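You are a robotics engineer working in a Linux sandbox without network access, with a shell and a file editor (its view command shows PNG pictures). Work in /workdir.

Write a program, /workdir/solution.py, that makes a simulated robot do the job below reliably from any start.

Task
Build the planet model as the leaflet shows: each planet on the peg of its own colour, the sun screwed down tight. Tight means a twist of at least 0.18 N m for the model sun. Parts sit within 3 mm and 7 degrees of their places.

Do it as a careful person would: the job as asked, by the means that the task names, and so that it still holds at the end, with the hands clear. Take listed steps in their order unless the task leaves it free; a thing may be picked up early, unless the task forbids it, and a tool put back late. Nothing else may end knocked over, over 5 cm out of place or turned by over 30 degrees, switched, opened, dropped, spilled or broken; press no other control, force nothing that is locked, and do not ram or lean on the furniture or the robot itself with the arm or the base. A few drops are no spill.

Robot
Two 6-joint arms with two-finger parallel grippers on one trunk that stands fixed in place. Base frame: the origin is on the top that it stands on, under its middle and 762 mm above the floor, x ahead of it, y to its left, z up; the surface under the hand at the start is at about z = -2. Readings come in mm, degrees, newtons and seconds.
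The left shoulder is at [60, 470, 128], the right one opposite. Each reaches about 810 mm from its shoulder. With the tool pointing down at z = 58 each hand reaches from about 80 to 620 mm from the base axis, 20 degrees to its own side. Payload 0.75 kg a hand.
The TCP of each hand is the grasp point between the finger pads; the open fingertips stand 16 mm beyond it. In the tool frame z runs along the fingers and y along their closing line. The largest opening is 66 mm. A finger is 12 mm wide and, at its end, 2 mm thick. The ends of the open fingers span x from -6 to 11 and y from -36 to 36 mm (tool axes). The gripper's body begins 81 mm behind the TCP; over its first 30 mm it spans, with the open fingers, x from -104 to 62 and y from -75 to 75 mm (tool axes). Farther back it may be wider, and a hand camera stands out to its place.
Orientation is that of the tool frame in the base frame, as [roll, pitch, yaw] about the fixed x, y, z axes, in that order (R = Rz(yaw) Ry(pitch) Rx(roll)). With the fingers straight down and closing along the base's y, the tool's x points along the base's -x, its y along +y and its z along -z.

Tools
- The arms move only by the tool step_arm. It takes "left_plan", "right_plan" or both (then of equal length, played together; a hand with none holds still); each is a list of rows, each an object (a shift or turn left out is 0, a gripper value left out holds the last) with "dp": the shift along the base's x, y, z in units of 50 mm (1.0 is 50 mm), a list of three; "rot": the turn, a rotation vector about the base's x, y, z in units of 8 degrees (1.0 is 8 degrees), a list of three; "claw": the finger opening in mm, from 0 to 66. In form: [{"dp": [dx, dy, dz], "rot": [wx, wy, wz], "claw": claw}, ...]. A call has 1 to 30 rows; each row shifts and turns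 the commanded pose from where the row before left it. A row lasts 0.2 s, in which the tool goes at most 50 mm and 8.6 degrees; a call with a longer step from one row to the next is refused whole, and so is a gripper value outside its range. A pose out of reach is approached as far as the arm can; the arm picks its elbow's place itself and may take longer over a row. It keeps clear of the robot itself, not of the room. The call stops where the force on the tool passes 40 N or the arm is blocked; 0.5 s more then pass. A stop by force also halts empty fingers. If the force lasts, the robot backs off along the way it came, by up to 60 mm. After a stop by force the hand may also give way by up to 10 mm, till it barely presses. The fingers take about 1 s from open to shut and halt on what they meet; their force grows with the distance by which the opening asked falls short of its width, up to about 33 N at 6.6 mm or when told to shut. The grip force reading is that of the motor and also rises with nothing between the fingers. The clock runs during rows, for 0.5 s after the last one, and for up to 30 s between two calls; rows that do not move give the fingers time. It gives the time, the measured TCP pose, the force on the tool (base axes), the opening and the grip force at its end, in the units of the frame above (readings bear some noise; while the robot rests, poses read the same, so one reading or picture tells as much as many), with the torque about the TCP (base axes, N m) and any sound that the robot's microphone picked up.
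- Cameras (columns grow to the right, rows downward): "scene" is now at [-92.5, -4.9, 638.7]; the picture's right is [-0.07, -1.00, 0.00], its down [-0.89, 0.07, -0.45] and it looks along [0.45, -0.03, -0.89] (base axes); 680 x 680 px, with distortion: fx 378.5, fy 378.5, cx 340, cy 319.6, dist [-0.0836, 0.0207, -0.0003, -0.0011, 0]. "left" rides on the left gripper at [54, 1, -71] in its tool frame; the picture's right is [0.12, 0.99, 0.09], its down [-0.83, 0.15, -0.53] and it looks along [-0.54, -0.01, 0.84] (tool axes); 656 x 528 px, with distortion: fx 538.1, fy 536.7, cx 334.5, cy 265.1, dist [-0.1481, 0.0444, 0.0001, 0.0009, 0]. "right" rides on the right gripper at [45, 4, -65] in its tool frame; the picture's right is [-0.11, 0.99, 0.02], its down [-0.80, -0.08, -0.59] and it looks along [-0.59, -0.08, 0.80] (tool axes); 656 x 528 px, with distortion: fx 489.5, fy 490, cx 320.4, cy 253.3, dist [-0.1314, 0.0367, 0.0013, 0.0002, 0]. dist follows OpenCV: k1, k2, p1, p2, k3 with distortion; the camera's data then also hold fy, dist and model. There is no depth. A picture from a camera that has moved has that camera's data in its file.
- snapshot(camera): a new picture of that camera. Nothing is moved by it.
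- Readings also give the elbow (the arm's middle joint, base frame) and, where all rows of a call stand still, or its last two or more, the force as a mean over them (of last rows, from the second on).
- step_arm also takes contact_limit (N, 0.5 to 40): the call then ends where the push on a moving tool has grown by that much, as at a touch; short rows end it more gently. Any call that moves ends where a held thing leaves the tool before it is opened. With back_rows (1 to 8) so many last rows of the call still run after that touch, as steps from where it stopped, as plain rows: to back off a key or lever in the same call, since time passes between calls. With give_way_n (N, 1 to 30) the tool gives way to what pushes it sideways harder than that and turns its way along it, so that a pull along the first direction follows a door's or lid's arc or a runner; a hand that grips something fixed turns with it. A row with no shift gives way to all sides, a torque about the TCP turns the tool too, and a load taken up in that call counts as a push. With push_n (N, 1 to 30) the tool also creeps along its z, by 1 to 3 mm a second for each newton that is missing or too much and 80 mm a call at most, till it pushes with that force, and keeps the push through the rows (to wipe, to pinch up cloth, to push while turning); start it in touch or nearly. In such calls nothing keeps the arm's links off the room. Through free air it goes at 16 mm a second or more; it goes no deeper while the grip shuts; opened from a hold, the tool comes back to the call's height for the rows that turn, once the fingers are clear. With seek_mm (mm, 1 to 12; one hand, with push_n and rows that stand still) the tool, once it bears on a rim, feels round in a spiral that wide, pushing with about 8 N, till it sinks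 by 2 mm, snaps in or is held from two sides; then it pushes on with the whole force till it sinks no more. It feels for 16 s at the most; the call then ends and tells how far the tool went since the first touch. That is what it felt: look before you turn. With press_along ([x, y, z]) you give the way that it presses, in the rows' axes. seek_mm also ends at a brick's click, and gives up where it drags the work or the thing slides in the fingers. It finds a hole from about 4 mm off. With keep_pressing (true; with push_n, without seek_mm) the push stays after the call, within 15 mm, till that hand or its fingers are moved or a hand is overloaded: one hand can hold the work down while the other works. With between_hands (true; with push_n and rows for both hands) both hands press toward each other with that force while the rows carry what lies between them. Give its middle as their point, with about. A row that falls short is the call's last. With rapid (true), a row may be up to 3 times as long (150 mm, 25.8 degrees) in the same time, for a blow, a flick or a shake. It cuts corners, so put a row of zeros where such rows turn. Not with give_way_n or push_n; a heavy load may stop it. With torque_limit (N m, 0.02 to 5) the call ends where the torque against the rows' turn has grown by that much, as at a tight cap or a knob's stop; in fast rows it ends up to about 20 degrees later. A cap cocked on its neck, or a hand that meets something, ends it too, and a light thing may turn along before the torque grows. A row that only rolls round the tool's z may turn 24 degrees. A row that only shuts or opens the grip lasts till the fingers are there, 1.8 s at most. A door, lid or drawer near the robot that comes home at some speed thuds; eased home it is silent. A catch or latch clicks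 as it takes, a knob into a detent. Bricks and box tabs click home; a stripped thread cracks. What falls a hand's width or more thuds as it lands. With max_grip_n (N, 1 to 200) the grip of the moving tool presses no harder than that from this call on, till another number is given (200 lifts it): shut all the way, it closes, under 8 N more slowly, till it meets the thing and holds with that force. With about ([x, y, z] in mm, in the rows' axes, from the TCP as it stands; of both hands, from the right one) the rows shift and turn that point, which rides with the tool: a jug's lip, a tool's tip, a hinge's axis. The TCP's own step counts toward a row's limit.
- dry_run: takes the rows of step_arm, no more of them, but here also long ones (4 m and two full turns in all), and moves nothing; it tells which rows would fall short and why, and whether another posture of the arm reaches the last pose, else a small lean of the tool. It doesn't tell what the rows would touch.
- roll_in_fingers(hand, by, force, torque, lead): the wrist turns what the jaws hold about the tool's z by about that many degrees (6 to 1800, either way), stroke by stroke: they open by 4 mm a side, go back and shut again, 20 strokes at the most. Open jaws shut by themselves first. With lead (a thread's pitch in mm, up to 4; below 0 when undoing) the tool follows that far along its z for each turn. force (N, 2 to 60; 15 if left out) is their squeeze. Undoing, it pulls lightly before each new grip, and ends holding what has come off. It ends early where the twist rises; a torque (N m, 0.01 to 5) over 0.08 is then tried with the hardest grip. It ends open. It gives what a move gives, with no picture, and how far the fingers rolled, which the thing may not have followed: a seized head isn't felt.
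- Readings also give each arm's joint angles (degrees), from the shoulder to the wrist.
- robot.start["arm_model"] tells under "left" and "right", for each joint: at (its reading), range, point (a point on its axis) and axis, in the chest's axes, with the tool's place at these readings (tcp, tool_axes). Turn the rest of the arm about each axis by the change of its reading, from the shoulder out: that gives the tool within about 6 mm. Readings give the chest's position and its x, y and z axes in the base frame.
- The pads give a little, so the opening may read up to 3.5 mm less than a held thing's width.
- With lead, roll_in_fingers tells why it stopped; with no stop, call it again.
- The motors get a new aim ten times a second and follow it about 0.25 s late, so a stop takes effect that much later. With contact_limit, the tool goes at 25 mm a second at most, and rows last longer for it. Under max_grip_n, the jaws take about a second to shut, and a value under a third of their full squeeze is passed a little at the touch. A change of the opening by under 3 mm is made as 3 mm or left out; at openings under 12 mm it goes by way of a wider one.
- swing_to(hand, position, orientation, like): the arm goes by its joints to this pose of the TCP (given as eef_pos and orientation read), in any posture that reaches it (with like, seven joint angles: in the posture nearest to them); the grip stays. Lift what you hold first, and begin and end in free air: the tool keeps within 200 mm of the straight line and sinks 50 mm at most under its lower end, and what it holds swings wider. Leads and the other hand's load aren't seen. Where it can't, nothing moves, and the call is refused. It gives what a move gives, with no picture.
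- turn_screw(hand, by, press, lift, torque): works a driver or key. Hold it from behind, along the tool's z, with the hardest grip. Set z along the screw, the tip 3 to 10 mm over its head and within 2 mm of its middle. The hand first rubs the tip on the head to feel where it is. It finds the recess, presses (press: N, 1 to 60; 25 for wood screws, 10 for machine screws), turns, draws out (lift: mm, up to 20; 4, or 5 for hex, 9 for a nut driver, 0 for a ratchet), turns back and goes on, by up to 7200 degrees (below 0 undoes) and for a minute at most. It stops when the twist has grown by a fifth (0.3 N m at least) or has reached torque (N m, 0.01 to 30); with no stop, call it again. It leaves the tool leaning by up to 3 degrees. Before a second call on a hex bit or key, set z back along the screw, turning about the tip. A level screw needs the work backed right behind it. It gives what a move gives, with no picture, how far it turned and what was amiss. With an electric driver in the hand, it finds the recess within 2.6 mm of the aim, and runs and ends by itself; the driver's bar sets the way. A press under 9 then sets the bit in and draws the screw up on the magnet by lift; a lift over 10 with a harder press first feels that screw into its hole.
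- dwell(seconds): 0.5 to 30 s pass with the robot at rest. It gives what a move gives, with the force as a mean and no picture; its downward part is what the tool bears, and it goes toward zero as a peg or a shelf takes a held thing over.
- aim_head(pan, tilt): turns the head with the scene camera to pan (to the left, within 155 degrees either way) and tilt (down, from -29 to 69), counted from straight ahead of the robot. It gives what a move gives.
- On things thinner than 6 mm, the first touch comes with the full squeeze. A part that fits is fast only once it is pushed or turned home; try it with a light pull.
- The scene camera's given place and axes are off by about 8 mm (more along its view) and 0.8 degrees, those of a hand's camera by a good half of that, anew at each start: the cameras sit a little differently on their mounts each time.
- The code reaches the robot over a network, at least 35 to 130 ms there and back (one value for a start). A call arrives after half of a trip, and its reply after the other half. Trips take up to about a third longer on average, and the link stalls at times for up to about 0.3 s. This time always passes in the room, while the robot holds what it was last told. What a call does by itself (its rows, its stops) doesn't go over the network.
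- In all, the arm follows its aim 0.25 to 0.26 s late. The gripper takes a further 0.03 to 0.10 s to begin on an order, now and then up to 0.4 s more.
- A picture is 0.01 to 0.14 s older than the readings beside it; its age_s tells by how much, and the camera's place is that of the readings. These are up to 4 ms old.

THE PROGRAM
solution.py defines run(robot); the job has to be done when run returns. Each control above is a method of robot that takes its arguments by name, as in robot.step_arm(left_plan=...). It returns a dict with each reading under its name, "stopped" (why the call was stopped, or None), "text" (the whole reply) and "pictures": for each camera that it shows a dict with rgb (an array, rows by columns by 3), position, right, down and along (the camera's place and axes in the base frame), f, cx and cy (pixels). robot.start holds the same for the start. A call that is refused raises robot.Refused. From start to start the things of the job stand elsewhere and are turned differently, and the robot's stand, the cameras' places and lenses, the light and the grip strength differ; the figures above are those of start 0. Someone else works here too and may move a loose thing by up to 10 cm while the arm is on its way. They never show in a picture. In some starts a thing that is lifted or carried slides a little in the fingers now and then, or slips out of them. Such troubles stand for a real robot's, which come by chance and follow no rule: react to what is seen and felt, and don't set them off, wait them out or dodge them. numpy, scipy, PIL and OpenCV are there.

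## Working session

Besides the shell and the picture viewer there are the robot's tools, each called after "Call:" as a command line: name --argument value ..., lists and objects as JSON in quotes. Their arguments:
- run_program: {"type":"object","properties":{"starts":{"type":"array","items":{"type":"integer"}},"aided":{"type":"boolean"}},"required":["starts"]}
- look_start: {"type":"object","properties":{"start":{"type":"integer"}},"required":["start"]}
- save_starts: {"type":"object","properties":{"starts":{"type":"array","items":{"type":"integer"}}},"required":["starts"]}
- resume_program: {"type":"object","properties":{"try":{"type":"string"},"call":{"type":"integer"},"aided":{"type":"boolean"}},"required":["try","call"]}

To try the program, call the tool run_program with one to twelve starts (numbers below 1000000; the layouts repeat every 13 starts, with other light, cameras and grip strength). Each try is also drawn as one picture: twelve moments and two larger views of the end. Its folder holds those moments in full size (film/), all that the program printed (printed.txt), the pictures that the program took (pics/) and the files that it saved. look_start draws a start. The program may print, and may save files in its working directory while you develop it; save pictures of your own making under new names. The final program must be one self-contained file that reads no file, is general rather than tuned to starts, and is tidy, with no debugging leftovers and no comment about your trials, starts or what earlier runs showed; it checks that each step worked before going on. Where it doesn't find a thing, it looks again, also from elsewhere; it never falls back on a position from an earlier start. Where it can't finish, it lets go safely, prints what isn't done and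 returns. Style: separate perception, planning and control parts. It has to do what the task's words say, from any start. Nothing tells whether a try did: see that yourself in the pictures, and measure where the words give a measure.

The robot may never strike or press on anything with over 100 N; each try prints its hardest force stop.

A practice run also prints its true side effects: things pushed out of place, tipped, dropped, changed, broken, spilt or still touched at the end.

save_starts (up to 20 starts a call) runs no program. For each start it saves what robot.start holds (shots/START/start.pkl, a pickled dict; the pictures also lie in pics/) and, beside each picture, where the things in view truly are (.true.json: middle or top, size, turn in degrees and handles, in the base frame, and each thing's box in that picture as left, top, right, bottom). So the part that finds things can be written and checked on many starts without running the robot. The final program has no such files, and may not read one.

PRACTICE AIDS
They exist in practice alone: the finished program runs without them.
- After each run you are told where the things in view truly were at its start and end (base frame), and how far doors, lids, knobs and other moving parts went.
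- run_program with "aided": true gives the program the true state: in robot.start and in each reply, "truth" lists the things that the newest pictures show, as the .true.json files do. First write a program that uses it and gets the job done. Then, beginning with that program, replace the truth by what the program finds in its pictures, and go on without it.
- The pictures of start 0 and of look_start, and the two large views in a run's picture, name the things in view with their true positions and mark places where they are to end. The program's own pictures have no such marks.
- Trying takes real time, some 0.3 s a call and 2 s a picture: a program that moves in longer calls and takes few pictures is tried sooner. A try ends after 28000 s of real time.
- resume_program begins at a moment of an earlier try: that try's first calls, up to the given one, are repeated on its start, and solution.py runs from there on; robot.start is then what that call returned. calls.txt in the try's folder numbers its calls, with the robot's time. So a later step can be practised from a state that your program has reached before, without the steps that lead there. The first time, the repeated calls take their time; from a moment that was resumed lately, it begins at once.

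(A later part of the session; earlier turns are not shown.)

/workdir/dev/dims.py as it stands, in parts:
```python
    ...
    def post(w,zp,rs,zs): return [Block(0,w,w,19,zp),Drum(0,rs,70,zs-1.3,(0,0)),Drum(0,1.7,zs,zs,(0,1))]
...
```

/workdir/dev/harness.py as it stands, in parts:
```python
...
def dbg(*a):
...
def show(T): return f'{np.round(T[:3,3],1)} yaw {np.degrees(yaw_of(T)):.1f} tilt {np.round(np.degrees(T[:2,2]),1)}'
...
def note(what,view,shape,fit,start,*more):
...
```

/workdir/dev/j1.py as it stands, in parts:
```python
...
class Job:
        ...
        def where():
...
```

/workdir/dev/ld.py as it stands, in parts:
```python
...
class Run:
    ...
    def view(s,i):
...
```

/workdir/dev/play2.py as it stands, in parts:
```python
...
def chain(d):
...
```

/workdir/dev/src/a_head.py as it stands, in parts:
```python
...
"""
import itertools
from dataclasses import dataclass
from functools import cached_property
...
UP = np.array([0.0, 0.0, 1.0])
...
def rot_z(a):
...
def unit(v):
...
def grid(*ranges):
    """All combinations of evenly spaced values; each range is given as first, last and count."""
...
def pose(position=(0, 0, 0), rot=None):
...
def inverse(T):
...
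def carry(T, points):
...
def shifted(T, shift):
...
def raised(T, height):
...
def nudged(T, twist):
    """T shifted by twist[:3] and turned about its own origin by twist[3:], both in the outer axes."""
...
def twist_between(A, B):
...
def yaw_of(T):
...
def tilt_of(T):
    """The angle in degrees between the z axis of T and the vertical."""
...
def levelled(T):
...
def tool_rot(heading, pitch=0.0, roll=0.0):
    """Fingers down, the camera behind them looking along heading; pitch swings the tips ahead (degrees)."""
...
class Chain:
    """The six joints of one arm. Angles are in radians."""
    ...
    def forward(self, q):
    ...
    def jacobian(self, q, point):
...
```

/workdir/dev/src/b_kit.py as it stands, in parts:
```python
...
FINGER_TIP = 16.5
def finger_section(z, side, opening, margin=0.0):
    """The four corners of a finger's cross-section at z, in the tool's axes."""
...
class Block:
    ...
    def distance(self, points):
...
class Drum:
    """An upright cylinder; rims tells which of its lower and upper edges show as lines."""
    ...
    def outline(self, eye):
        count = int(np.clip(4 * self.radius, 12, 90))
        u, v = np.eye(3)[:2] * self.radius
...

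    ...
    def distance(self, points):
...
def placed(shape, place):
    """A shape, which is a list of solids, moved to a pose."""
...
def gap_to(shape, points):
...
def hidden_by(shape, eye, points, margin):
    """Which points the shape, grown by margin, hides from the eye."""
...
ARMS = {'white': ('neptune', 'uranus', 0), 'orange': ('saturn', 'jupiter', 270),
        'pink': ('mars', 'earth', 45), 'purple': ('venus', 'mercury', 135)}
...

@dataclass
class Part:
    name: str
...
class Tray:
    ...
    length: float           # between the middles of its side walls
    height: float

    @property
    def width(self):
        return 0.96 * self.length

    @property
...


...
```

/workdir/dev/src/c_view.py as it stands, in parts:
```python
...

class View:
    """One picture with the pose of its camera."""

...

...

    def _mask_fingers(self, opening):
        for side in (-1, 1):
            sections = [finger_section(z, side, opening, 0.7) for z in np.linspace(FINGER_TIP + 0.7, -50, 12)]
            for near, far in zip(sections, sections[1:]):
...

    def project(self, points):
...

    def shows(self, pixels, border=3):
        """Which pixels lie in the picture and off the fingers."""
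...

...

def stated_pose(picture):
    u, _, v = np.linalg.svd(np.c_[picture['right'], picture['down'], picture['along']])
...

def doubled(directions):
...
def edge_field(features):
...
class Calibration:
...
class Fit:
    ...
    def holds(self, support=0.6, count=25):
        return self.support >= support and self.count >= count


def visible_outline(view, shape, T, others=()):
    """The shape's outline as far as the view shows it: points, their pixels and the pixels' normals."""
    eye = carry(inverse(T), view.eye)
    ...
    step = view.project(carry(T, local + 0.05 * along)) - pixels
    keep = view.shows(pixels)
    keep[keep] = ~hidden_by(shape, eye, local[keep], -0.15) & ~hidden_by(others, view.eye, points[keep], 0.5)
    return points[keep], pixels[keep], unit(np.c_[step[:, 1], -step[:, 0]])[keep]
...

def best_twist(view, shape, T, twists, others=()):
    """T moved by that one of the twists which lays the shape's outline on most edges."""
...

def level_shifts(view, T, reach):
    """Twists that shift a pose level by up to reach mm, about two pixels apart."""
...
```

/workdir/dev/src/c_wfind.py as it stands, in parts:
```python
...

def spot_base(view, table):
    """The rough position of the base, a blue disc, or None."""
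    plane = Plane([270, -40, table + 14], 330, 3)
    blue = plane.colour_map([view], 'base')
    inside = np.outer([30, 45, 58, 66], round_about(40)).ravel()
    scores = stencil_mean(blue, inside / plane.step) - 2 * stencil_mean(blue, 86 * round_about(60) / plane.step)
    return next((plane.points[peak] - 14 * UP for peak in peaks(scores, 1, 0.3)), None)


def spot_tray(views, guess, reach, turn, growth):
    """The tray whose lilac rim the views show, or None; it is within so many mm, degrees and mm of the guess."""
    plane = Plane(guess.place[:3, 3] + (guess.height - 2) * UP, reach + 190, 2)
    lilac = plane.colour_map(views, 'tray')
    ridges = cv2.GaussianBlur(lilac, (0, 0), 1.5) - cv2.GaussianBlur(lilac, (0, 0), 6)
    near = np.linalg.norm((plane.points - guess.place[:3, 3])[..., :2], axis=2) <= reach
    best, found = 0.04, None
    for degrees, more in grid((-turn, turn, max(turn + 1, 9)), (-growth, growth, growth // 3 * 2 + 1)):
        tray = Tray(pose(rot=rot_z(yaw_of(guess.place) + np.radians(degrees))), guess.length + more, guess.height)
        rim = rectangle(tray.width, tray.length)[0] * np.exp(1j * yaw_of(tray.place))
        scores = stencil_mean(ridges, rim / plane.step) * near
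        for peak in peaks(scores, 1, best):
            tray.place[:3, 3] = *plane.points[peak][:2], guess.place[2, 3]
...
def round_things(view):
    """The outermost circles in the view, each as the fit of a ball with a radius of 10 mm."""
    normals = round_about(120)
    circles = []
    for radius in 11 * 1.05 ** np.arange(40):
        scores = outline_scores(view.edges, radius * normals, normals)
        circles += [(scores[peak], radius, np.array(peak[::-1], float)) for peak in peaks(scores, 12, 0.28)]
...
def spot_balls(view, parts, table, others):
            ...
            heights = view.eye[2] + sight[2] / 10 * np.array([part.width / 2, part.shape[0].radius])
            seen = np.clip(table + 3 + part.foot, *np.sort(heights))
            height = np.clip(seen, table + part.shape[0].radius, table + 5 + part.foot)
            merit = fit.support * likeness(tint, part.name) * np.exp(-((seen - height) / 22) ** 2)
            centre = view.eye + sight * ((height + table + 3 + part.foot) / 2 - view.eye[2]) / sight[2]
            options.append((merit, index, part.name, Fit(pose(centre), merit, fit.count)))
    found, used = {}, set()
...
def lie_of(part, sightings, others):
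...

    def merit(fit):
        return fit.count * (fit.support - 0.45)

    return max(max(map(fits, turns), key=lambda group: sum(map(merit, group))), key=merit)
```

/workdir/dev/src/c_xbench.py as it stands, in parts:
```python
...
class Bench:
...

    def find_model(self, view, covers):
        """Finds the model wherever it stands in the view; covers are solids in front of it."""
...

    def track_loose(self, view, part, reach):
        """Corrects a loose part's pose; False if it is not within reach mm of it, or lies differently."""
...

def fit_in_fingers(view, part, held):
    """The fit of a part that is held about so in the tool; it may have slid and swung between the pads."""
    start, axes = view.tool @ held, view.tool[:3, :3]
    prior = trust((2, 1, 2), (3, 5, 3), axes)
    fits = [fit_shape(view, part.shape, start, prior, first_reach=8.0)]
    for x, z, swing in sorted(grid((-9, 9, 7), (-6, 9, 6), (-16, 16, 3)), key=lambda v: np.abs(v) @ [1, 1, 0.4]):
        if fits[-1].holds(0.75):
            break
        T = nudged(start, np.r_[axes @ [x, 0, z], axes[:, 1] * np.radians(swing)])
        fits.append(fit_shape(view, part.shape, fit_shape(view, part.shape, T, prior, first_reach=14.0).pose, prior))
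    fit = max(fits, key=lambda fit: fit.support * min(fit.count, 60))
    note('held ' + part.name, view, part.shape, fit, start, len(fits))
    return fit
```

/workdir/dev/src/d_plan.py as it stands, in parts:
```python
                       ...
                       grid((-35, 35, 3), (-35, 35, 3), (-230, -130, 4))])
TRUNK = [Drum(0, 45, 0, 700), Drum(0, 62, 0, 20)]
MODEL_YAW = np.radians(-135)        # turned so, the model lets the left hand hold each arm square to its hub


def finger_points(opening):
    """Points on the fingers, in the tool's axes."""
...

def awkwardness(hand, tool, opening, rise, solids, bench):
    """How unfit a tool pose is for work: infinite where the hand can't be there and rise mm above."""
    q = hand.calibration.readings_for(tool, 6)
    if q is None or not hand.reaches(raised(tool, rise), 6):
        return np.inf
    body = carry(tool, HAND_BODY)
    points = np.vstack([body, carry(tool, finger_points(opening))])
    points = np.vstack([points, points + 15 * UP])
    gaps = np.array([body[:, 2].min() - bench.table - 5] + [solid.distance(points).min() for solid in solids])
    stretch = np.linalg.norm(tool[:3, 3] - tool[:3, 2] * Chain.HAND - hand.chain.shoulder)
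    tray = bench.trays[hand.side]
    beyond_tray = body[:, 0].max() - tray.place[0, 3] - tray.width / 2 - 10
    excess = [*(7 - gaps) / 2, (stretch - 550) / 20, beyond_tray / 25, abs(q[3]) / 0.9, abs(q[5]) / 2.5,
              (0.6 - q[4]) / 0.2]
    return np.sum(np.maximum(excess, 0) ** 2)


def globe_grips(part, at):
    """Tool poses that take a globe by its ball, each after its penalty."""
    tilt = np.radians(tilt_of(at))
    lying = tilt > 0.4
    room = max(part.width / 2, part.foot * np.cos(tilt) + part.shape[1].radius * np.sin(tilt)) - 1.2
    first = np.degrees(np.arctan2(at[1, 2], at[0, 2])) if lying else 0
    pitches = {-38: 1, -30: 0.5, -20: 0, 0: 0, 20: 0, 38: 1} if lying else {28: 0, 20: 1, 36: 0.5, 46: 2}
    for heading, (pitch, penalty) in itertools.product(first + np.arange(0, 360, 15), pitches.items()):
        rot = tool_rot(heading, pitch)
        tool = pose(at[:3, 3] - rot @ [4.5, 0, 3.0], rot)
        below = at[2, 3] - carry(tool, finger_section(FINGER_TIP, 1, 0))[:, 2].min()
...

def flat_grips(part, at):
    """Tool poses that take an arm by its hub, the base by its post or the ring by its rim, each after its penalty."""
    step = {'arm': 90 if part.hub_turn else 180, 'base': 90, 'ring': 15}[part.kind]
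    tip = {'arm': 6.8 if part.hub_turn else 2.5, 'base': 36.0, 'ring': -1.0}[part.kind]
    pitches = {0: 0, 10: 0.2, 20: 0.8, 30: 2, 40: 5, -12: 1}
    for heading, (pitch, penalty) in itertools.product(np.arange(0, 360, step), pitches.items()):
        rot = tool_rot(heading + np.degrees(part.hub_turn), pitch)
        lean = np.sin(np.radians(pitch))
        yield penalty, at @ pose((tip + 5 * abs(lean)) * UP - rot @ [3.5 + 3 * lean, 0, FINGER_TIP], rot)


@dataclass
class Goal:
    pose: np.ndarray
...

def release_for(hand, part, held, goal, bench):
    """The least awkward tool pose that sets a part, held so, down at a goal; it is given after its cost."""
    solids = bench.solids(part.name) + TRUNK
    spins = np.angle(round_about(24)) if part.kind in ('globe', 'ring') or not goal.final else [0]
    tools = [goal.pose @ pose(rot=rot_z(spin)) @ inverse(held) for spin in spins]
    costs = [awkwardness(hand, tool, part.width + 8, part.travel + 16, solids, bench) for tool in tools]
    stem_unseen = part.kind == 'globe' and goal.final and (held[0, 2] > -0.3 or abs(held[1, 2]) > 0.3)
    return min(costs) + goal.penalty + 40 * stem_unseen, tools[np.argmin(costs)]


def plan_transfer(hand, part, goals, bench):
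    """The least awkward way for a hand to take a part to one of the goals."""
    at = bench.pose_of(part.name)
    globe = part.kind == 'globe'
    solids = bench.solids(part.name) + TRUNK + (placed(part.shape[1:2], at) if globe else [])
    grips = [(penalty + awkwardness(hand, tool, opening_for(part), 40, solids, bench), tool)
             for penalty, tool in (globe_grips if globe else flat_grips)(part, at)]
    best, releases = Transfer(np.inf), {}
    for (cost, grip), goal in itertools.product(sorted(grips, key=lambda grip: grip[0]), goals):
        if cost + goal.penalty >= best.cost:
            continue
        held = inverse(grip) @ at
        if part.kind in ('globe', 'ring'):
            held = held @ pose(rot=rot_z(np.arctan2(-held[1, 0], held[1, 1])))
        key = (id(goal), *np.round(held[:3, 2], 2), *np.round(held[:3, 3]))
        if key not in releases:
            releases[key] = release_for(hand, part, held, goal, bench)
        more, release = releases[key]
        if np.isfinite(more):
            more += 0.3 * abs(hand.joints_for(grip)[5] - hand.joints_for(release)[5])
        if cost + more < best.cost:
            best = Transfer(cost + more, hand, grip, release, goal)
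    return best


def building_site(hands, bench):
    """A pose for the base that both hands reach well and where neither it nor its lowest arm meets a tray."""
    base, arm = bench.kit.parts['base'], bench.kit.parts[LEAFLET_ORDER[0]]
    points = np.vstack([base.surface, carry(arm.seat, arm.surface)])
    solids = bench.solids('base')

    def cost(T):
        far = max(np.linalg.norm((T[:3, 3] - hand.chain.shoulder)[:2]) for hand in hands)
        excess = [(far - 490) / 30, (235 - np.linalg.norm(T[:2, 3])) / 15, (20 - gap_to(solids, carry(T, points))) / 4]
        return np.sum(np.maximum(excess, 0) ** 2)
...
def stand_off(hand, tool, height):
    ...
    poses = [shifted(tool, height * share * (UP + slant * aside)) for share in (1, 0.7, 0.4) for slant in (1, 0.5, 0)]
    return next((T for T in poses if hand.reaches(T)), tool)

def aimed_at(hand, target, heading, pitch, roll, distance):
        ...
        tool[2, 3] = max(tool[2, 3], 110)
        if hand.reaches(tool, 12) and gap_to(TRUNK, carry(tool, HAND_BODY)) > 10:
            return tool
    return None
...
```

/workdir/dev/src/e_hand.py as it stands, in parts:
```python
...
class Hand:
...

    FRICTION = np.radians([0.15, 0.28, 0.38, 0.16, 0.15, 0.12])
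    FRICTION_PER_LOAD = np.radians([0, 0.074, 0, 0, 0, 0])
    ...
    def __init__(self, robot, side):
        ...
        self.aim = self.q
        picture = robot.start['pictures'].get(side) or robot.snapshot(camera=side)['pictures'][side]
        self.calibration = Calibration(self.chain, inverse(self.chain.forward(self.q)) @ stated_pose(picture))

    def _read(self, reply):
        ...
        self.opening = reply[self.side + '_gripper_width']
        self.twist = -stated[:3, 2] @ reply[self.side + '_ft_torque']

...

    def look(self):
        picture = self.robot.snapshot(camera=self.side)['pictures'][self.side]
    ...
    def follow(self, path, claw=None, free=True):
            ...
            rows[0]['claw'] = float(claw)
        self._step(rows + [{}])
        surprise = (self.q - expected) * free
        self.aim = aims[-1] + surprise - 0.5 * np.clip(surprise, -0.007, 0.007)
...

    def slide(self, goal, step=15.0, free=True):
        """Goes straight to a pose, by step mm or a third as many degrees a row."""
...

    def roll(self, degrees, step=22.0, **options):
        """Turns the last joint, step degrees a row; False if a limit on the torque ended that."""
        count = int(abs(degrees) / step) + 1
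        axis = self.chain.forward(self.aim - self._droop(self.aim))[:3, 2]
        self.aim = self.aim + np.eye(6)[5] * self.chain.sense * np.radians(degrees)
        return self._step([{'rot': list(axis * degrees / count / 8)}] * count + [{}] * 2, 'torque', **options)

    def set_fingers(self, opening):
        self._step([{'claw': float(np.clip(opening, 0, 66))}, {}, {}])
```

View /tmp/a.png

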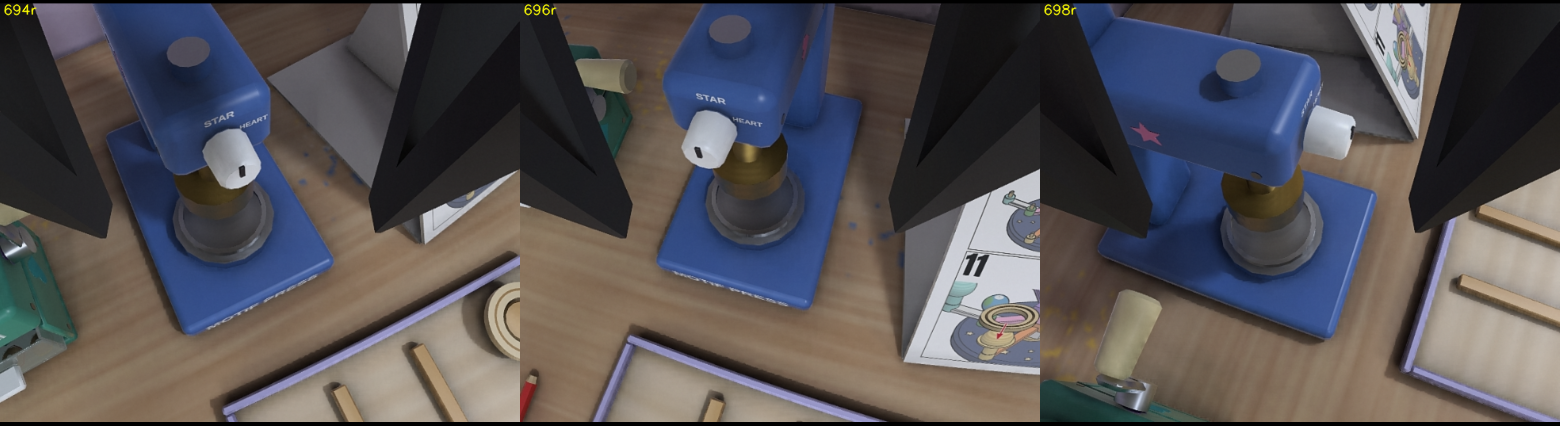

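```bash
cd /workdir && cp -r dev/src dev/src_014 && python - <<'EOF'
import re
def sub(path, old, new, count=1):
    s=open(path).read()
    assert old in s, (path, old[:60])
    open(path,'w').write(s.replace(old,new,count))
def between(path, a, b, new):
    s=open(path).read(); i=s.index(a); j=s.index(b,i) if b else len(s)
    open(path,'w').write(s[:i]+new+s[j:])
open('/workdir/dev/ed.py','w').write('''
import os; os.chdir('/workdir/dev/src')
def sub(path, old, new, count=1):
    s=open(path).read()
    assert old in s, (path, old[:60])
    open(path,'w').write(s.replace(old,new,count))
def between(path, a, b, new):
    s=open(path).read(); i=s.index(a); j=s.index(b,i+1) if b else len(s)
    open(path,'w').write(s[:i]+new+s[j:])
''')
exec(open('/workdir/dev/ed.py').read())
sub('a_head.py','import itertools\n','import copy\nimport itertools\n')
sub('b_kit.py',"count = int(np.clip(4 * self.radius, 12, 90))","count = int(np.clip(self.radius * max(4, 800 / np.linalg.norm(eye - self.centre)), 12, 90))")

# ---- Camera / View
between('c_view.py','class View:','    def _mask_fingers','''class Camera:
    """A camera at one pose; that of a hand knows where the fingers are in its picture."""

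    def __init__(self, picture, camera=None, tool=None, opening=None):
        self.matrix = np.array([[picture['f'], 0, picture['cx']],
                                [0, picture.get('fy', picture['f']), picture['cy']], [0, 0, 1.0]])
        self.distortion = np.array(picture.get('dist', np.zeros(5)), float)
        self.camera = stated_pose(picture) if camera is None else camera
        self.tool, self.opening = tool, opening
        self.free = np.ones(np.shape(picture['rgb'])[:2], np.uint8)
        if tool is not None:
            self._mask_fingers()

    @property
    def eye(self):
        return self.camera[:3, 3]

''')
sub('c_view.py',"def _mask_fingers(self, opening):","def _mask_fingers(self):")
sub('c_view.py',"finger_section(z, side, opening, 0.7)","finger_section(z, side, self.opening, 0.7)")
between('c_view.py','    def shows(self','def stated_pose','''    def frames(self, pixels, border=3):
        """Which pixels lie in the picture."""
        return np.all((pixels >= border) & (pixels < np.array(self.free.shape[::-1]) - border - 1), axis=1)

    def shows(self, pixels):
        """Which pixels lie in the picture and off the fingers."""
        u, v = np.clip(np.round(pixels), 0, np.array(self.free.shape[::-1]) - 1).astype(int).T
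        return self.frames(pixels) & (self.free[v, u] > 0)

    def sees(self, points):
        """Which points lie in the picture and not behind a finger."""
        pixels = self.project(points)
        between = self.tool is not None and np.abs(carry(inverse(self.tool), points)[:, 1]) < self.opening / 2 - 1
        return self.shows(pixels) | (self.frames(pixels) & between)

    def pixel_rates(self, points, origin):
        """How the points' pixels change with a twist about origin: an array of n x 2 x 6."""
        here = self.project(points)
        by_shift = np.stack([(self.project(points + 0.01 * axis) - here) / 0.01 for axis in np.eye(3)], axis=2)
        return np.concatenate([by_shift, np.cross((points - origin)[:, None, :], by_shift)], axis=2)


class View(Camera):
    """One picture with its camera."""

    OPPONENTS = np.float32([[0.12, 0.23, 0.04], [0.45, -0.55, 0.1], [0.25, 0.4, -0.65]])

    def __init__(self, picture, camera=None, tool=None, opening=None):
        super().__init__(picture, camera, tool, opening)
        self.rgb = np.asarray(picture['rgb'], np.uint8)
        self.features = cv2.GaussianBlur(self.rgb @ self.OPPONENTS.T, (0, 0), 0.9)

    @cached_property
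    def tint(self):
        """Each pixel's colour against that of the wood in the picture, which takes out the camera's colour cast."""
        logs = np.log(cv2.GaussianBlur(self.rgb.astype(np.float32), (0, 0), 0.8) + 12)
        chroma = logs[..., ::2] - logs[..., 1:2]
        wood = (self.free > 0) & (chroma[..., 0] > chroma[..., 1] + 0.05) & (self.rgb[..., 1] > 60)
        return chroma - np.median(chroma[wood], axis=0) if wood.any() else chroma

    @cached_property
    def edges(self):
        return edge_field(self.features)

    def sample(self, image, pixels):
        """The image's values at an array of pixels with two leading axes."""
        pixels = np.asarray(pixels, np.float32)
        return cv2.remap(image, pixels[..., 0], pixels[..., 1], cv2.INTER_LINEAR, borderMode=cv2.BORDER_REPLICATE)


''')
sub('c_view.py',"    keep = view.shows(pixels)\n    keep[keep]","    keep = view.sees(points)\n    keep[keep]")
sub('c_wfind.py',"        scores = outline_scores(view.edges, radius * normals, normals)","        scores = outline_scores(edges, radius * normals, normals)")
sub('c_wfind.py',"    normals = round_about(120)\n","    normals, edges = round_about(120), view.edges * view.free[..., None]\n")
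between('c_wfind.py','def spot_base','def spot_tray','''def spot_base(view, table):
    """The rough position of the bare base, a blue disc in front of the robot, or None."""
    plane = Plane([240, -40, table + 14], 330, 3)
    blue = plane.colour_map([view], 'base')
    inside = np.outer([30, 45, 58, 66], round_about(40)).ravel()
    scores = stencil_mean(blue, inside / plane.step) - 2 * stencil_mean(blue, 86 * round_about(60) / plane.step)
    return next((plane.points[peak] - 14 * UP for peak in peaks(scores * (plane.points[..., 0] < 480), 1, 0.3)), None)


def spot_rim(view, base, former):
    """The former pose of the base, shifted to where the view shows a circle as wide as its rim, or None."""
    rim = base.shape[0]
    plane = Plane(former[:3, 3] + 2 * rim.half * UP, 230, 1.2)
    features, seen = plane.lay(view, view.features)
    normals = round_about(180)
    scores = outline_scores(edge_field(features) * seen[..., None], rim.radius / plane.step * normals, normals)
    scores *= stencil_mean(plane.colour_map([view], 'base'), 0.85 * rim.radius / plane.step * normals) > 0.08
    return next((pose(plane.points[peak] - 2 * rim.half * UP, former[:3, :3]) for peak in peaks(scores, 1, 0.15)), None)


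''')
sub('c_wfind.py',"""            seen = np.clip(table + 3 + part.foot, *np.sort(heights))
            height = np.clip(seen, table + part.shape[0].radius, table + 5 + part.foot)
""","""            standing = table + Tray.FLOOR + part.foot
            seen = np.clip(standing, *np.sort(heights))
            height = np.clip(seen, table + part.shape[0].radius, standing + 5)
""")
sub('c_wfind.py',"""            centre = view.eye + sight * ((height + table + 3 + part.foot) / 2 - view.eye[2]) / sight[2]
""","""            height = np.average([height, standing], weights=[1, ((view.eye[2] - table) / 180) ** 4])
            centre = view.eye + sight * (height - view.eye[2]) / sight[2]
""")
sub('b_kit.py',"    height: float\n\n    @property\n    def width","    height: float\n\n    FLOOR = 3.5\n\n    @property\n    def width")

# ---- Bench
between('c_xbench.py','    def find_model','    def track_loose','''    def off_seat(self, part):
        """A loose part's pose against its seat."""
        return inverse(self.seat_of(part)) @ self.loose[part.name]

    def is_on_seat(self, part):
        """Whether a loose part is as far down on its seat as it goes without screwing."""
        if part.name not in self.loose:
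            return False
        off = self.off_seat(part)
        return np.linalg.norm(off[:2, 3]) < 3 + part.thread and off[2, 3] < 2.4 + part.thread and tilt_of(off) < 6

    def book(self, part):
        """Takes a loose part as mounted from now on."""
        self.mounted[part.name] = part.seat @ pose(rot=rot_z(yaw_of(self.off_seat(part))))
        del self.loose[part.name]

    def level_base(self):
        """Drops what former views have added to the base's height and tilt."""
        self.base = levelled(raised(self.base, self.table - self.base[2, 3]))

    def _with_model_at(self, view, start, prior, covers):
        """The fit of the model about a pose of its base, with the poses of the mounted parts that go with it."""
        trial = copy.copy(self)
        trial.base, trial.mounted = start, dict(self.mounted)
        trial._track_arms(view, covers, 1.0)
        shape = trial.shape_of(['base', *trial.mounted], start)
        fit = fit_shape(view, shape, start, prior, covers + self.shape_of(self.loose), 8.0)
        trial.base = fit.pose
        trial._track_arms(view, covers, 0.3)
        note('model', view, shape, fit, self.base)
        return fit, trial.mounted

    def _load_of(self, arm):
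        """The names of an arm and of the planets on it."""
        return [arm] + [name for name in self.mounted if self.kit.parts[name].carrier == arm]

    def _track_arms(self, view, covers, doubt):
        """The arms have some play on the post."""
        for name in [name for name in ARMS if name in self.mounted]:
            part, load = self.kit.parts[name], self._load_of(name)
            shape = self.shape_of(load, self.pose_of(name))
            others = covers + self.shape_of(other for other in ['base', *self.mounted] if other not in load)
            T = best_twist(view, shape, self.seat_of(part), turns_about(UP, 10), others)
            fit = fit_shape(view, shape, T, trust(doubt, (0.3, 0.3, 3)), others)
            if fit.holds(0.5, 50):
                self.mounted[name] = pose(part.seat[:3, 3], rot_z(yaw_of(inverse(self.base) @ fit.pose)))

    def _turned_like_arms(self, view, base, covers):
        """A pose of the base, turned so that the mounted arms lie on most edges."""
        total = np.zeros(360)
        for name in [name for name in ARMS if name in self.mounted]:
            shape, seat = self.shape_of(self._load_of(name), self.pose_of(name)), self.kit.parts[name].seat
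            scores = np.concatenate([twist_scores(view, shape, base @ pose(rot=rot_z(np.radians(yaw))) @ seat,
                                                  turns_about(UP, 7, 1), covers) for yaw in range(7, 360, 15)])
            total += np.max([np.roll(scores, play) - 0.002 * play ** 2 for play in range(-6, 7)], axis=0)
        return base @ pose(rot=rot_z(np.radians(total.argmax())))

    def find_model(self, view):
        """Finds the model wherever it stands in the view."""
        self.level_base()
        start, covers = self.base, self.shape_of(self.loose)
        if self.mounted:
            base = self.kit.parts['base']
            start = spot_rim(view, base, self.base)
            if start is None:
                return False
            start = fit_shape(view, base.shape[:2], start, trust((5, 5, 1), 0.2), covers, 8.0).pose
            start = self._turned_like_arms(view, levelled(start), covers)
        return self._settle_model(view, start, [], 6 if self.mounted else np.inf)

    def track_model(self, view, covers, reach):
        """Corrects the poses of the base and its arms; False if the model is not within reach mm of its place."""
        shape = self.shape_of(['base', *self.mounted], self.base)
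        shifts = level_shifts(view, self.base, reach)
        return self._settle_model(view, best_twist(view, shape, self.base, shifts, covers + self.shape_of(self.loose)),
                                  covers, reach + 2)

    def _settle_model(self, view, start, covers, reach):
        """Fits the model about a pose, or where the base's stars put it if that is within reach mm of there."""
        stars = locate_by_stars(view, self.kit, start, (1.5, 0.005))
        if stars and stars[1] >= 6 + len(self.mounted) // 2 and np.linalg.norm((stars[0] - start)[:3, 3]) < reach:
            start, prior = stars[0], trust(0.4, (0.2, 0.2, 0.05))
        elif np.isinf(reach):
            return False
        else:
            prior = trust((3, 3, 1.5), (0.3, 0.3, 0.2))
        fit, mounted = self._with_model_at(view, start, prior, covers)
        dbg('   model', show(fit.pose), stars and stars[1])
        if fit.holds(0.45, 70):
            self.base, self.mounted = fit.pose, mounted
        return fit.holds(0.45, 70)

    def track_seat(self, view, part, covers):
        """A part's seat, measured on its carrier if the view shows enough of that."""
        if part.carrier == 'base':
            return self.seat_of(part)
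        carrier, start = self.kit.parts[part.carrier], self.pose_of(part.carrier)
        prior = trust(0.4, (0.4, 0.4, 2)) if carrier.kind == 'arm' else trust((2, 2, 0.7), 0.3)
        fit = fit_shape(view, carrier.shape, start, prior, covers + self.solids(carrier.name), 9.0)
        note('carrier', view, carrier.shape, fit, start)
        return (fit.pose if fit.holds(0.5, 35) else start) @ part.seat

''')
between('c_xbench.py','def fit_in_fingers',None,'''def fit_in_fingers(view, part, held):
    """The fit of a part that is held about so in the tool; it may have slid and swung between the pads."""
    start, axes = view.tool @ held, view.tool[:3, :3]
    prior = trust((2, 1, 2), (1.5, 1, 3), axes)
    slides = grid((-8, 8, 33), (-0.6, 0.6, 3), (-6, 12, 37)) @ np.c_[axes.T, np.zeros((3, 3))]
    fits = [fit_shape(view, part.shape, start, prior, first_reach=9.0)]
    for swing in np.radians([0, -7, 7, -14, 14, -22, 22, -30, 30]):
        if any(fit.holds(0.58 if swing else 0.8) for fit in fits):
            break
        T = best_twist(view, part.shape, nudged(start, np.r_[0, 0, 0, axes[:, 1] * swing]), slides)
        fits.append(fit_shape(view, part.shape, fit_shape(view, part.shape, T, prior, first_reach=14.0).pose, prior))
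    fit = max(fits, key=lambda fit: fit.support * min(fit.count, 60))
    if part.kind == 'globe':
        swung = [nudged(fit.pose, twist) for twist in turns_about(axes[:, 1], 24, 6)]
        other = max((fit_shape(view, part.shape, T, prior, first_reach=7.0) for T in swung), key=Fit.merit)
        fit = other if other.merit() > fit.merit() + 8 else fit
    note('held ' + part.name, view, part.shape, fit, start, len(fits))
    return fit
''')
sub('c_view.py',"""        return self.support >= support and self.count >= count
""","""        return self.support >= support and self.count >= count

    def merit(self):
        return self.count * (self.support - 0.45)
""")
sub('c_wfind.py',"""    def merit(fit):
        return fit.count * (fit.support - 0.45)

    return max(max(map(fits, turns), key=lambda group: sum(map(merit, group))), key=merit)""","""    return max(max(map(fits, turns), key=lambda group: sum(map(Fit.merit, group))), key=Fit.merit)""")
between('c_view.py','def best_twist','def level_shifts','''def twist_scores(view, shape, T, twists, others=()):
    """For each twist of the pose T, how well it lays the shape's outline on edges, up to 1."""
    points, _, normals = visible_outline(view, shape, T, others)
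    if len(points) < 10:
        return np.zeros(len(twists))
    thin = slice(None, None, 1 + len(points) // 250)
    moved = (points[thin] - T[:3, 3]) @ Rotation.from_rotvec(-twists[:, 3:]).as_matrix()
    pixels = view.project((moved + T[:3, 3] + twists[:, None, :3]).reshape(-1, 3)).reshape(len(twists), -1, 2)
    return (view.sample(view.edges, pixels) * doubled(normals[thin] @ [1, 1j])).sum(axis=2).mean(axis=1)


def best_twist(view, shape, T, twists, others=()):
    scores = twist_scores(view, shape, T, twists, others)
    return nudged(T, twists[scores.argmax()]) if scores.any() else T


''')

# ---- planning
sub('d_plan.py',"""TRUNK = [Drum(0, 45, 0, 700), Drum(0, 62, 0, 20)]
""","")
sub('d_plan.py',"""def finger_points(opening):""",'''def own_body(hand):
    """The trunk and the shoulder of a hand's arm."""
    shoulder = placed([Drum(0, 62, 0, 200), Drum(0, 100, 0, 70)], pose(hand.chain.shoulder * [1, 1, 0]))
    return [Drum(0, 45, 0, 700), Drum(0, 62, 0, 20)] + shoulder


def finger_points(opening):''')
between('d_plan.py','def awkwardness','def globe_grips','''def awkwardness(hand, tool, opening, rise, solids, bench):
    """How unfit a tool pose is for work: infinite where the hand can't be there and rise mm above."""
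    q = hand.calibration.readings_for(tool, 4)
    if q is None or not hand.reaches(raised(tool, rise), 4):
        return np.inf
    body = carry(tool, HAND_BODY)
    points = np.vstack([body, carry(tool, finger_points(opening))])
    points = np.vstack([points, points + 15 * UP])
    gaps = np.array([body[:, 2].min() - bench.table - 5] + [solid.distance(points).min() for solid in solids])
    stretch = np.linalg.norm(tool[:3, 3] + rise * UP - tool[:3, 2] * Chain.HAND - hand.chain.shoulder)
    tray = bench.trays[hand.side]
    beyond_tray = body[:, 0].max() - tray.place[0, 3] - tray.width / 2 - 10
    excess = [*(7 - gaps) / 2, (stretch - 555) / 20, (stretch - 586) / 4, beyond_tray / 25, (q[2] - 2.6) / 0.08,
              abs(q[3]) / 0.9, (0.6 - q[4]) / 0.2, abs(q[5]) / 2.5, (abs(q[5]) - 2.75) / 0.08]
    return np.sum(np.maximum(excess, 0) ** 2)


def foot_in_sight(hand, part, held):
    """The share of the rim at a held globe's foot that the hand's camera sees well."""
    rim = part.shape[1].radius * round_about(48)
    points = carry(held, np.c_[rim.real, rim.imag, np.full(48, -part.foot)])
    camera, solids = hand.camera(), placed(part.shape, held)
    hidden = hidden_by(solids[::2], camera.eye, points, 1.0) | hidden_by(solids[1:2], camera.eye, points, -0.1)
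    return np.mean(camera.frames(camera.project(points), 10) & ~hidden)


''')
sub('d_plan.py',"""    pitches = {-38: 1, -30: 0.5, -20: 0, 0: 0, 20: 0, 38: 1} if lying else {28: 0, 20: 1, 36: 0.5, 46: 2}
    for heading, (pitch, penalty) in itertools.product(first + np.arange(0, 360, 15), pitches.items()):
        rot = tool_rot(heading, pitch)
""","""    pitches = (-44, -38, -30, -20, 0, 20, 38) if lying else (6, 12, 17, 22, 28, 35, 44)
    for heading, pitch in itertools.product(first + np.arange(0, 360, 15), pitches):
        rot, penalty = tool_rot(heading, pitch), (pitch / (40 if lying else 25)) ** 2
""")
between('d_plan.py','def flat_grips','@dataclass\nclass Goal','''def flat_grips(part, at):
    """Tool poses that take an arm by its hub, the base by its post or the ring by its rim, each after its penalty."""
    pitches = {0: 0, 10: 0.2, 20: 0.8, 30: 2, 40: 5, -12: 1, -22: 2.5}
    for heading, pitch in itertools.product(range(0, 360, 15 if part.kind == 'ring' else 90), pitches):
        over_bar = part.kind == 'arm' and bool(part.hub_turn or heading % 180)
        tip = 6.8 if over_bar else {'arm': 2.5, 'base': 36.0, 'ring': -1.0}[part.kind]
        rot = tool_rot(heading + np.degrees(part.hub_turn), pitch)
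        lean = np.sin(np.radians(pitch))
        yield (pitches[pitch] + 2 * over_bar,
               at @ pose((tip + 5 * abs(lean)) * UP - rot @ [3.5 + 3 * lean, 0, FINGER_TIP], rot))


''')
between('d_plan.py','def release_for','def building_site','''def release_for(hand, part, held, goal, bench):
    """The least awkward tool pose that sets a part, held so, down at a goal; it is given after its cost."""
    solids = near(bench.solids(part.name) + own_body(hand), goal.pose)
    spins = np.angle(round_about(24)) if part.kind in ('globe', 'ring') or not goal.final else [0]
    tools = [goal.pose @ pose(rot=rot_z(spin)) @ inverse(held) for spin in spins]
    costs = [awkwardness(hand, tool, part.width + 8, part.travel + 14, solids, bench) for tool in tools]
    blind = 0
    if part.kind == 'globe' and goal.final:
        blind = 25 * max(0.3 - foot_in_sight(hand, part, held), 0) + 40 * (held[0, 2] > 0.1 or abs(held[1, 2]) > 0.3)
    return min(costs) + goal.penalty + blind, tools[np.argmin(costs)]


def near(solids, place):
    """Those of the solids that a hand at work at this place might touch."""
    return [solid for solid in solids if solid.distance(place[None, :3, 3] + 60 * UP)[0] < 230]


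def plan_transfer(hand, part, goals, bench, failed=()):
    """The least awkward way for a hand to take a part to one of the goals, unlike the grips that have failed."""
    at = bench.pose_of(part.name)
    globe = part.kind == 'globe'
    solids = near(bench.solids(part.name) + own_body(hand), at) + (placed(part.shape[1:2], at) if globe else [])
    grips = [(penalty + awkwardness(hand, tool, opening_for(part), 40, solids, bench)
              + 3 * sum(np.linalg.norm(twist_between(tool, other) / np.repeat([30, 0.5], 3)) < 1 for other in failed),
              tool) for penalty, tool in (globe_grips if globe else flat_grips)(part, at)]
    best, releases = Transfer(np.inf), {}
    for (cost, grip), goal in itertools.product(sorted(grips, key=lambda grip: grip[0]), goals):
        if cost + goal.penalty >= best.cost:
            continue
        held = inverse(grip) @ at
        if part.kind in ('globe', 'ring'):
            held = held @ pose(rot=rot_z(np.arctan2(-held[1, 0], held[1, 1])))
        key = (id(goal), *np.round(held[:3, :3], 2).ravel(), *np.round(held[:3, 3]))
        if key not in releases:
            releases[key] = release_for(hand, part, held, goal, bench)
        more, release = releases[key]
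        if np.isfinite(more):
            more += 0.3 * abs(hand.joints_for(grip)[5] - hand.joints_for(release)[5])
        if cost + more < best.cost:
            best = Transfer(cost + more, hand, grip, release, goal)
    return best


def vantage(hand, release, bench):
    """A pose near that of release from which the camera sees the seat and much of the model past the held part."""
    part, camera = hand.part, hand.camera(hand.opening)
    model, seat = bench.shape_of(['base', *bench.mounted]), bench.seat_of(part)
    tip = carry(seat, (part.travel - part.foot - 8) * UP)
    load = placed(part.shape, hand.held)
    local = np.vstack([HAND_BODY, finger_points(hand.opening), carry(hand.held, part.surface)])
    back = unit(release[:3, 0] * [1, 1, 0])

    def merit(offset):
        tool = shifted(release, offset @ [back, np.cross(UP, back), UP] + part.travel * UP)
        if not hand.reaches(tool, 4):
            return -np.inf
        points = carry(tool, visible_outline(camera, model, inverse(tool), load)[0])
        close = np.sum(np.linalg.norm(points - tip, axis=1) < 22)
        cramped = max(10 - gap_to(model + own_body(hand), carry(tool, local)), 0)
        return min(close / 15, 5) + min(len(points) / 80, 5) - np.linalg.norm(offset) / 25 - cramped

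    best = max(grid((-15, 45, 5), (-28, 28, 3), (14, 38, 2)), key=merit)
    return shifted(release, best @ [back, np.cross(UP, back), UP] + part.travel * UP)


''')
sub('d_plan.py',"(235 - np.linalg.norm(T[:2, 3])) / 15, (20 - gap_to(solids, carry(T, points))) / 4]","(230 - np.linalg.norm(T[:2, 3])) / 15, (17 - gap_to(solids, carry(T, points))) / 3]")
sub('d_plan.py',"""    return next((T for T in poses if hand.reaches(T)), tool)""","""    return next((T for T in poses if hand.reaches(T) and gap_to(own_body(hand), carry(T, HAND_BODY)) > 5), tool)""")
sub('d_plan.py',"""        if hand.reaches(tool, 12) and gap_to(TRUNK, carry(tool, HAND_BODY)) > 10:
""","""        body = carry(tool, HAND_BODY)
        if hand.reaches(tool, 12) and gap_to(own_body(hand), body) > 10 and body[:, 0].max() < FAR_EDGE:
""")
sub('d_plan.py',"MODEL_YAW = ","FAR_EDGE = 480.0                    # beyond this x the bench is taken up by other people's things\nMODEL_YAW = ")

# ---- hand
sub('e_hand.py',"FRICTION = np.radians([0.15, 0.28, 0.38, 0.16, 0.15, 0.12])","FRICTION = np.radians([0.155, 0.28, 0.43, 0.14, 0.19, 0.12])")
sub('e_hand.py',"""        picture = robot.start['pictures'].get(side) or robot.snapshot(camera=side)['pictures'][side]
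        self.calibration = Calibration(self.chain, inverse(self.chain.forward(self.q)) @ stated_pose(picture))
""","""        self.pressing = 0.0                 # how far below the tool its command lies while something bears it
        self.picture = robot.start['pictures'].get(side) or robot.snapshot(camera=side)['pictures'][side]
        self.calibration = Calibration(self.chain, inverse(self.chain.forward(self.q)) @ stated_pose(self.picture))
""")
sub('e_hand.py',"""        self.twist = ""","""        self.lift = reply.get(self.side + '_mean force', reply[self.side + '_force'])[2]
        self.twist = """)
sub('e_hand.py',"""    def look(self):""",'''    def camera(self, opening=None):
        """The hand's camera in the tool's axes, with the fingers in its picture if their opening is given."""
        return Camera(self.picture, self.calibration.mount, None if opening is None else pose(), opening)

    def look(self):''')
between('e_hand.py','    def slide(self','    @property\n    def roll_angle','''    def slide(self, *goals, step=15.0, free=True):
        """Goes straight to one pose after the other, by step mm or a third as many degrees a row."""
        path = []
        for start, goal in itertools.pairwise([self.tool, *goals]):
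            twist = twist_between(start, goal)
            count = int(max(np.linalg.norm(twist[:3]), 3 * np.degrees(np.linalg.norm(twist[3:]))) / step) + 1
            path += [self.joints_for(nudged(start, twist * k / count)) for k in range(1, count + 1)]
        self.follow(path, free=free)

    def nudge(self, *shifts, point=(0, 0, 0)):
        """Shifts a point that rides with the tool by rows that do not turn, which is the arm's finest move."""
        q, friction, stated = self.q, self._friction(self.q), self.chain.forward(self.q)
        per_mm = np.linalg.inv(self.chain.jacobian(q, stated[:3, 3]))[:, :3]
        rates = self.chain.jacobian(q, carry(stated, point))[:3]

        def outcome(aim):
            return rates @ (0.98 * (np.clip(q, aim - friction, aim + friction) - q) + 0.02 * (aim - self.aim))

        rows, aim, wanted = [], self.aim, outcome(self.aim)
        for shift in shifts:
            wanted = wanted + shift
            order = least_squares(lambda x: np.r_[(outcome(aim + per_mm @ x) - wanted) * [1, 1, 0.5],
                                                  0.04 * (x - shift)], shift).x
            aim = aim + per_mm @ order
            count = int(np.linalg.norm(order) / 4) + 1
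            rows += [{'dp': list(order / 50 / count)}] * count
        self._step(rows + [{}] * 3)
        lag = (rates @ (self.q - q) - outcome(aim))[2]
        self.aim, self.pressing = aim, lag if lag + self.lift / 2 > 2.5 else 0.0
        if not self.pressing:
            moved = np.abs(self.q - q) > np.radians(0.15)
            ahead = np.where(moved & (len(shifts) == 1), np.sign(self.q - q), np.clip((aim - self.q) / friction, -1, 1))
            self.aim = self.q + ahead * friction

    def bring(self, point, target):
        """Nudges a point that rides with the tool to a target and gives how far it is then off to the side."""
        self.nudge(target - carry(self.tool, point), point=point)
        dbg('   bring', target - carry(self.tool, point))
        if self.lift > 8:
            raise Trouble(f'the {self.side} hand has met something')
        return np.linalg.norm((target - carry(self.tool, point))[:2])

    def lower(self, way, point=(0, 0, 0)):
        """Goes down till something bears the tool, which is expected after way mm; False if nothing does."""
        floor = self.tool[2, 3] - way
        for _ in range(20):
            self.nudge(-np.clip(self.tool[2, 3] - self.pressing - floor + 2, 2, 6) * UP, point=point)
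            dbg('   lower', round(self.tool[2, 3] - floor, 1), 'press', round(self.pressing, 1), self.lift)
            if self.pressing + self.lift / 2 > 5:
                return True
            if self.tool[2, 3] < floor - 3.5:
                break
        return False

''')
between('e_hand.py','    def roll(self','    def set_fingers','''    def roll(self, degrees, step=22.0, **options):
        """Turns the last joint, step degrees a row; False if a limit on the torque ended that."""
        count = int(abs(degrees) / step) + 1
        axis = self.chain.forward(self.aim - self._droop(self.aim))[:3, 2]
        self.aim = self.aim + np.eye(6)[5] * self.chain.sense * np.radians(degrees)
        return self._step([{'rot': list(axis * degrees / count / 8)}] * count + [{}], 'torque', **options)

''')
sub('e_hand.py',"""        self._step(rows + [{}])
        surprise""","""        self.pressing = 0.0
        self._step(rows + [{}])
        surprise""")
EOF
python - <<'EOF'
import pickle
L=pickle.load(open('/workdir/runs/014_start5/log.pkl','rb')); print(list(L['log'][454]['reply']))
EOF
```

```text
['stopped', 'text', 't', 'left_eef_pos', 'left_orientation', 'left_force', 'left_mean force', 'left_ft_torque', 'left_gripper_width', 'left_finger_force', 'left_joint angles', 'left_elbow', 'right_eef_pos', 'right_orientation', 'right_force', 'right_mean force', 'right_ft_torque', 'right_gripper_width', 'right_finger_force', 'right_joint angles', 'right_elbow', "left joints allow a turn about the tool's z of", 'chest position', 'chest axes', 'head pan, tilt', 'truth', 'pictures']
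```

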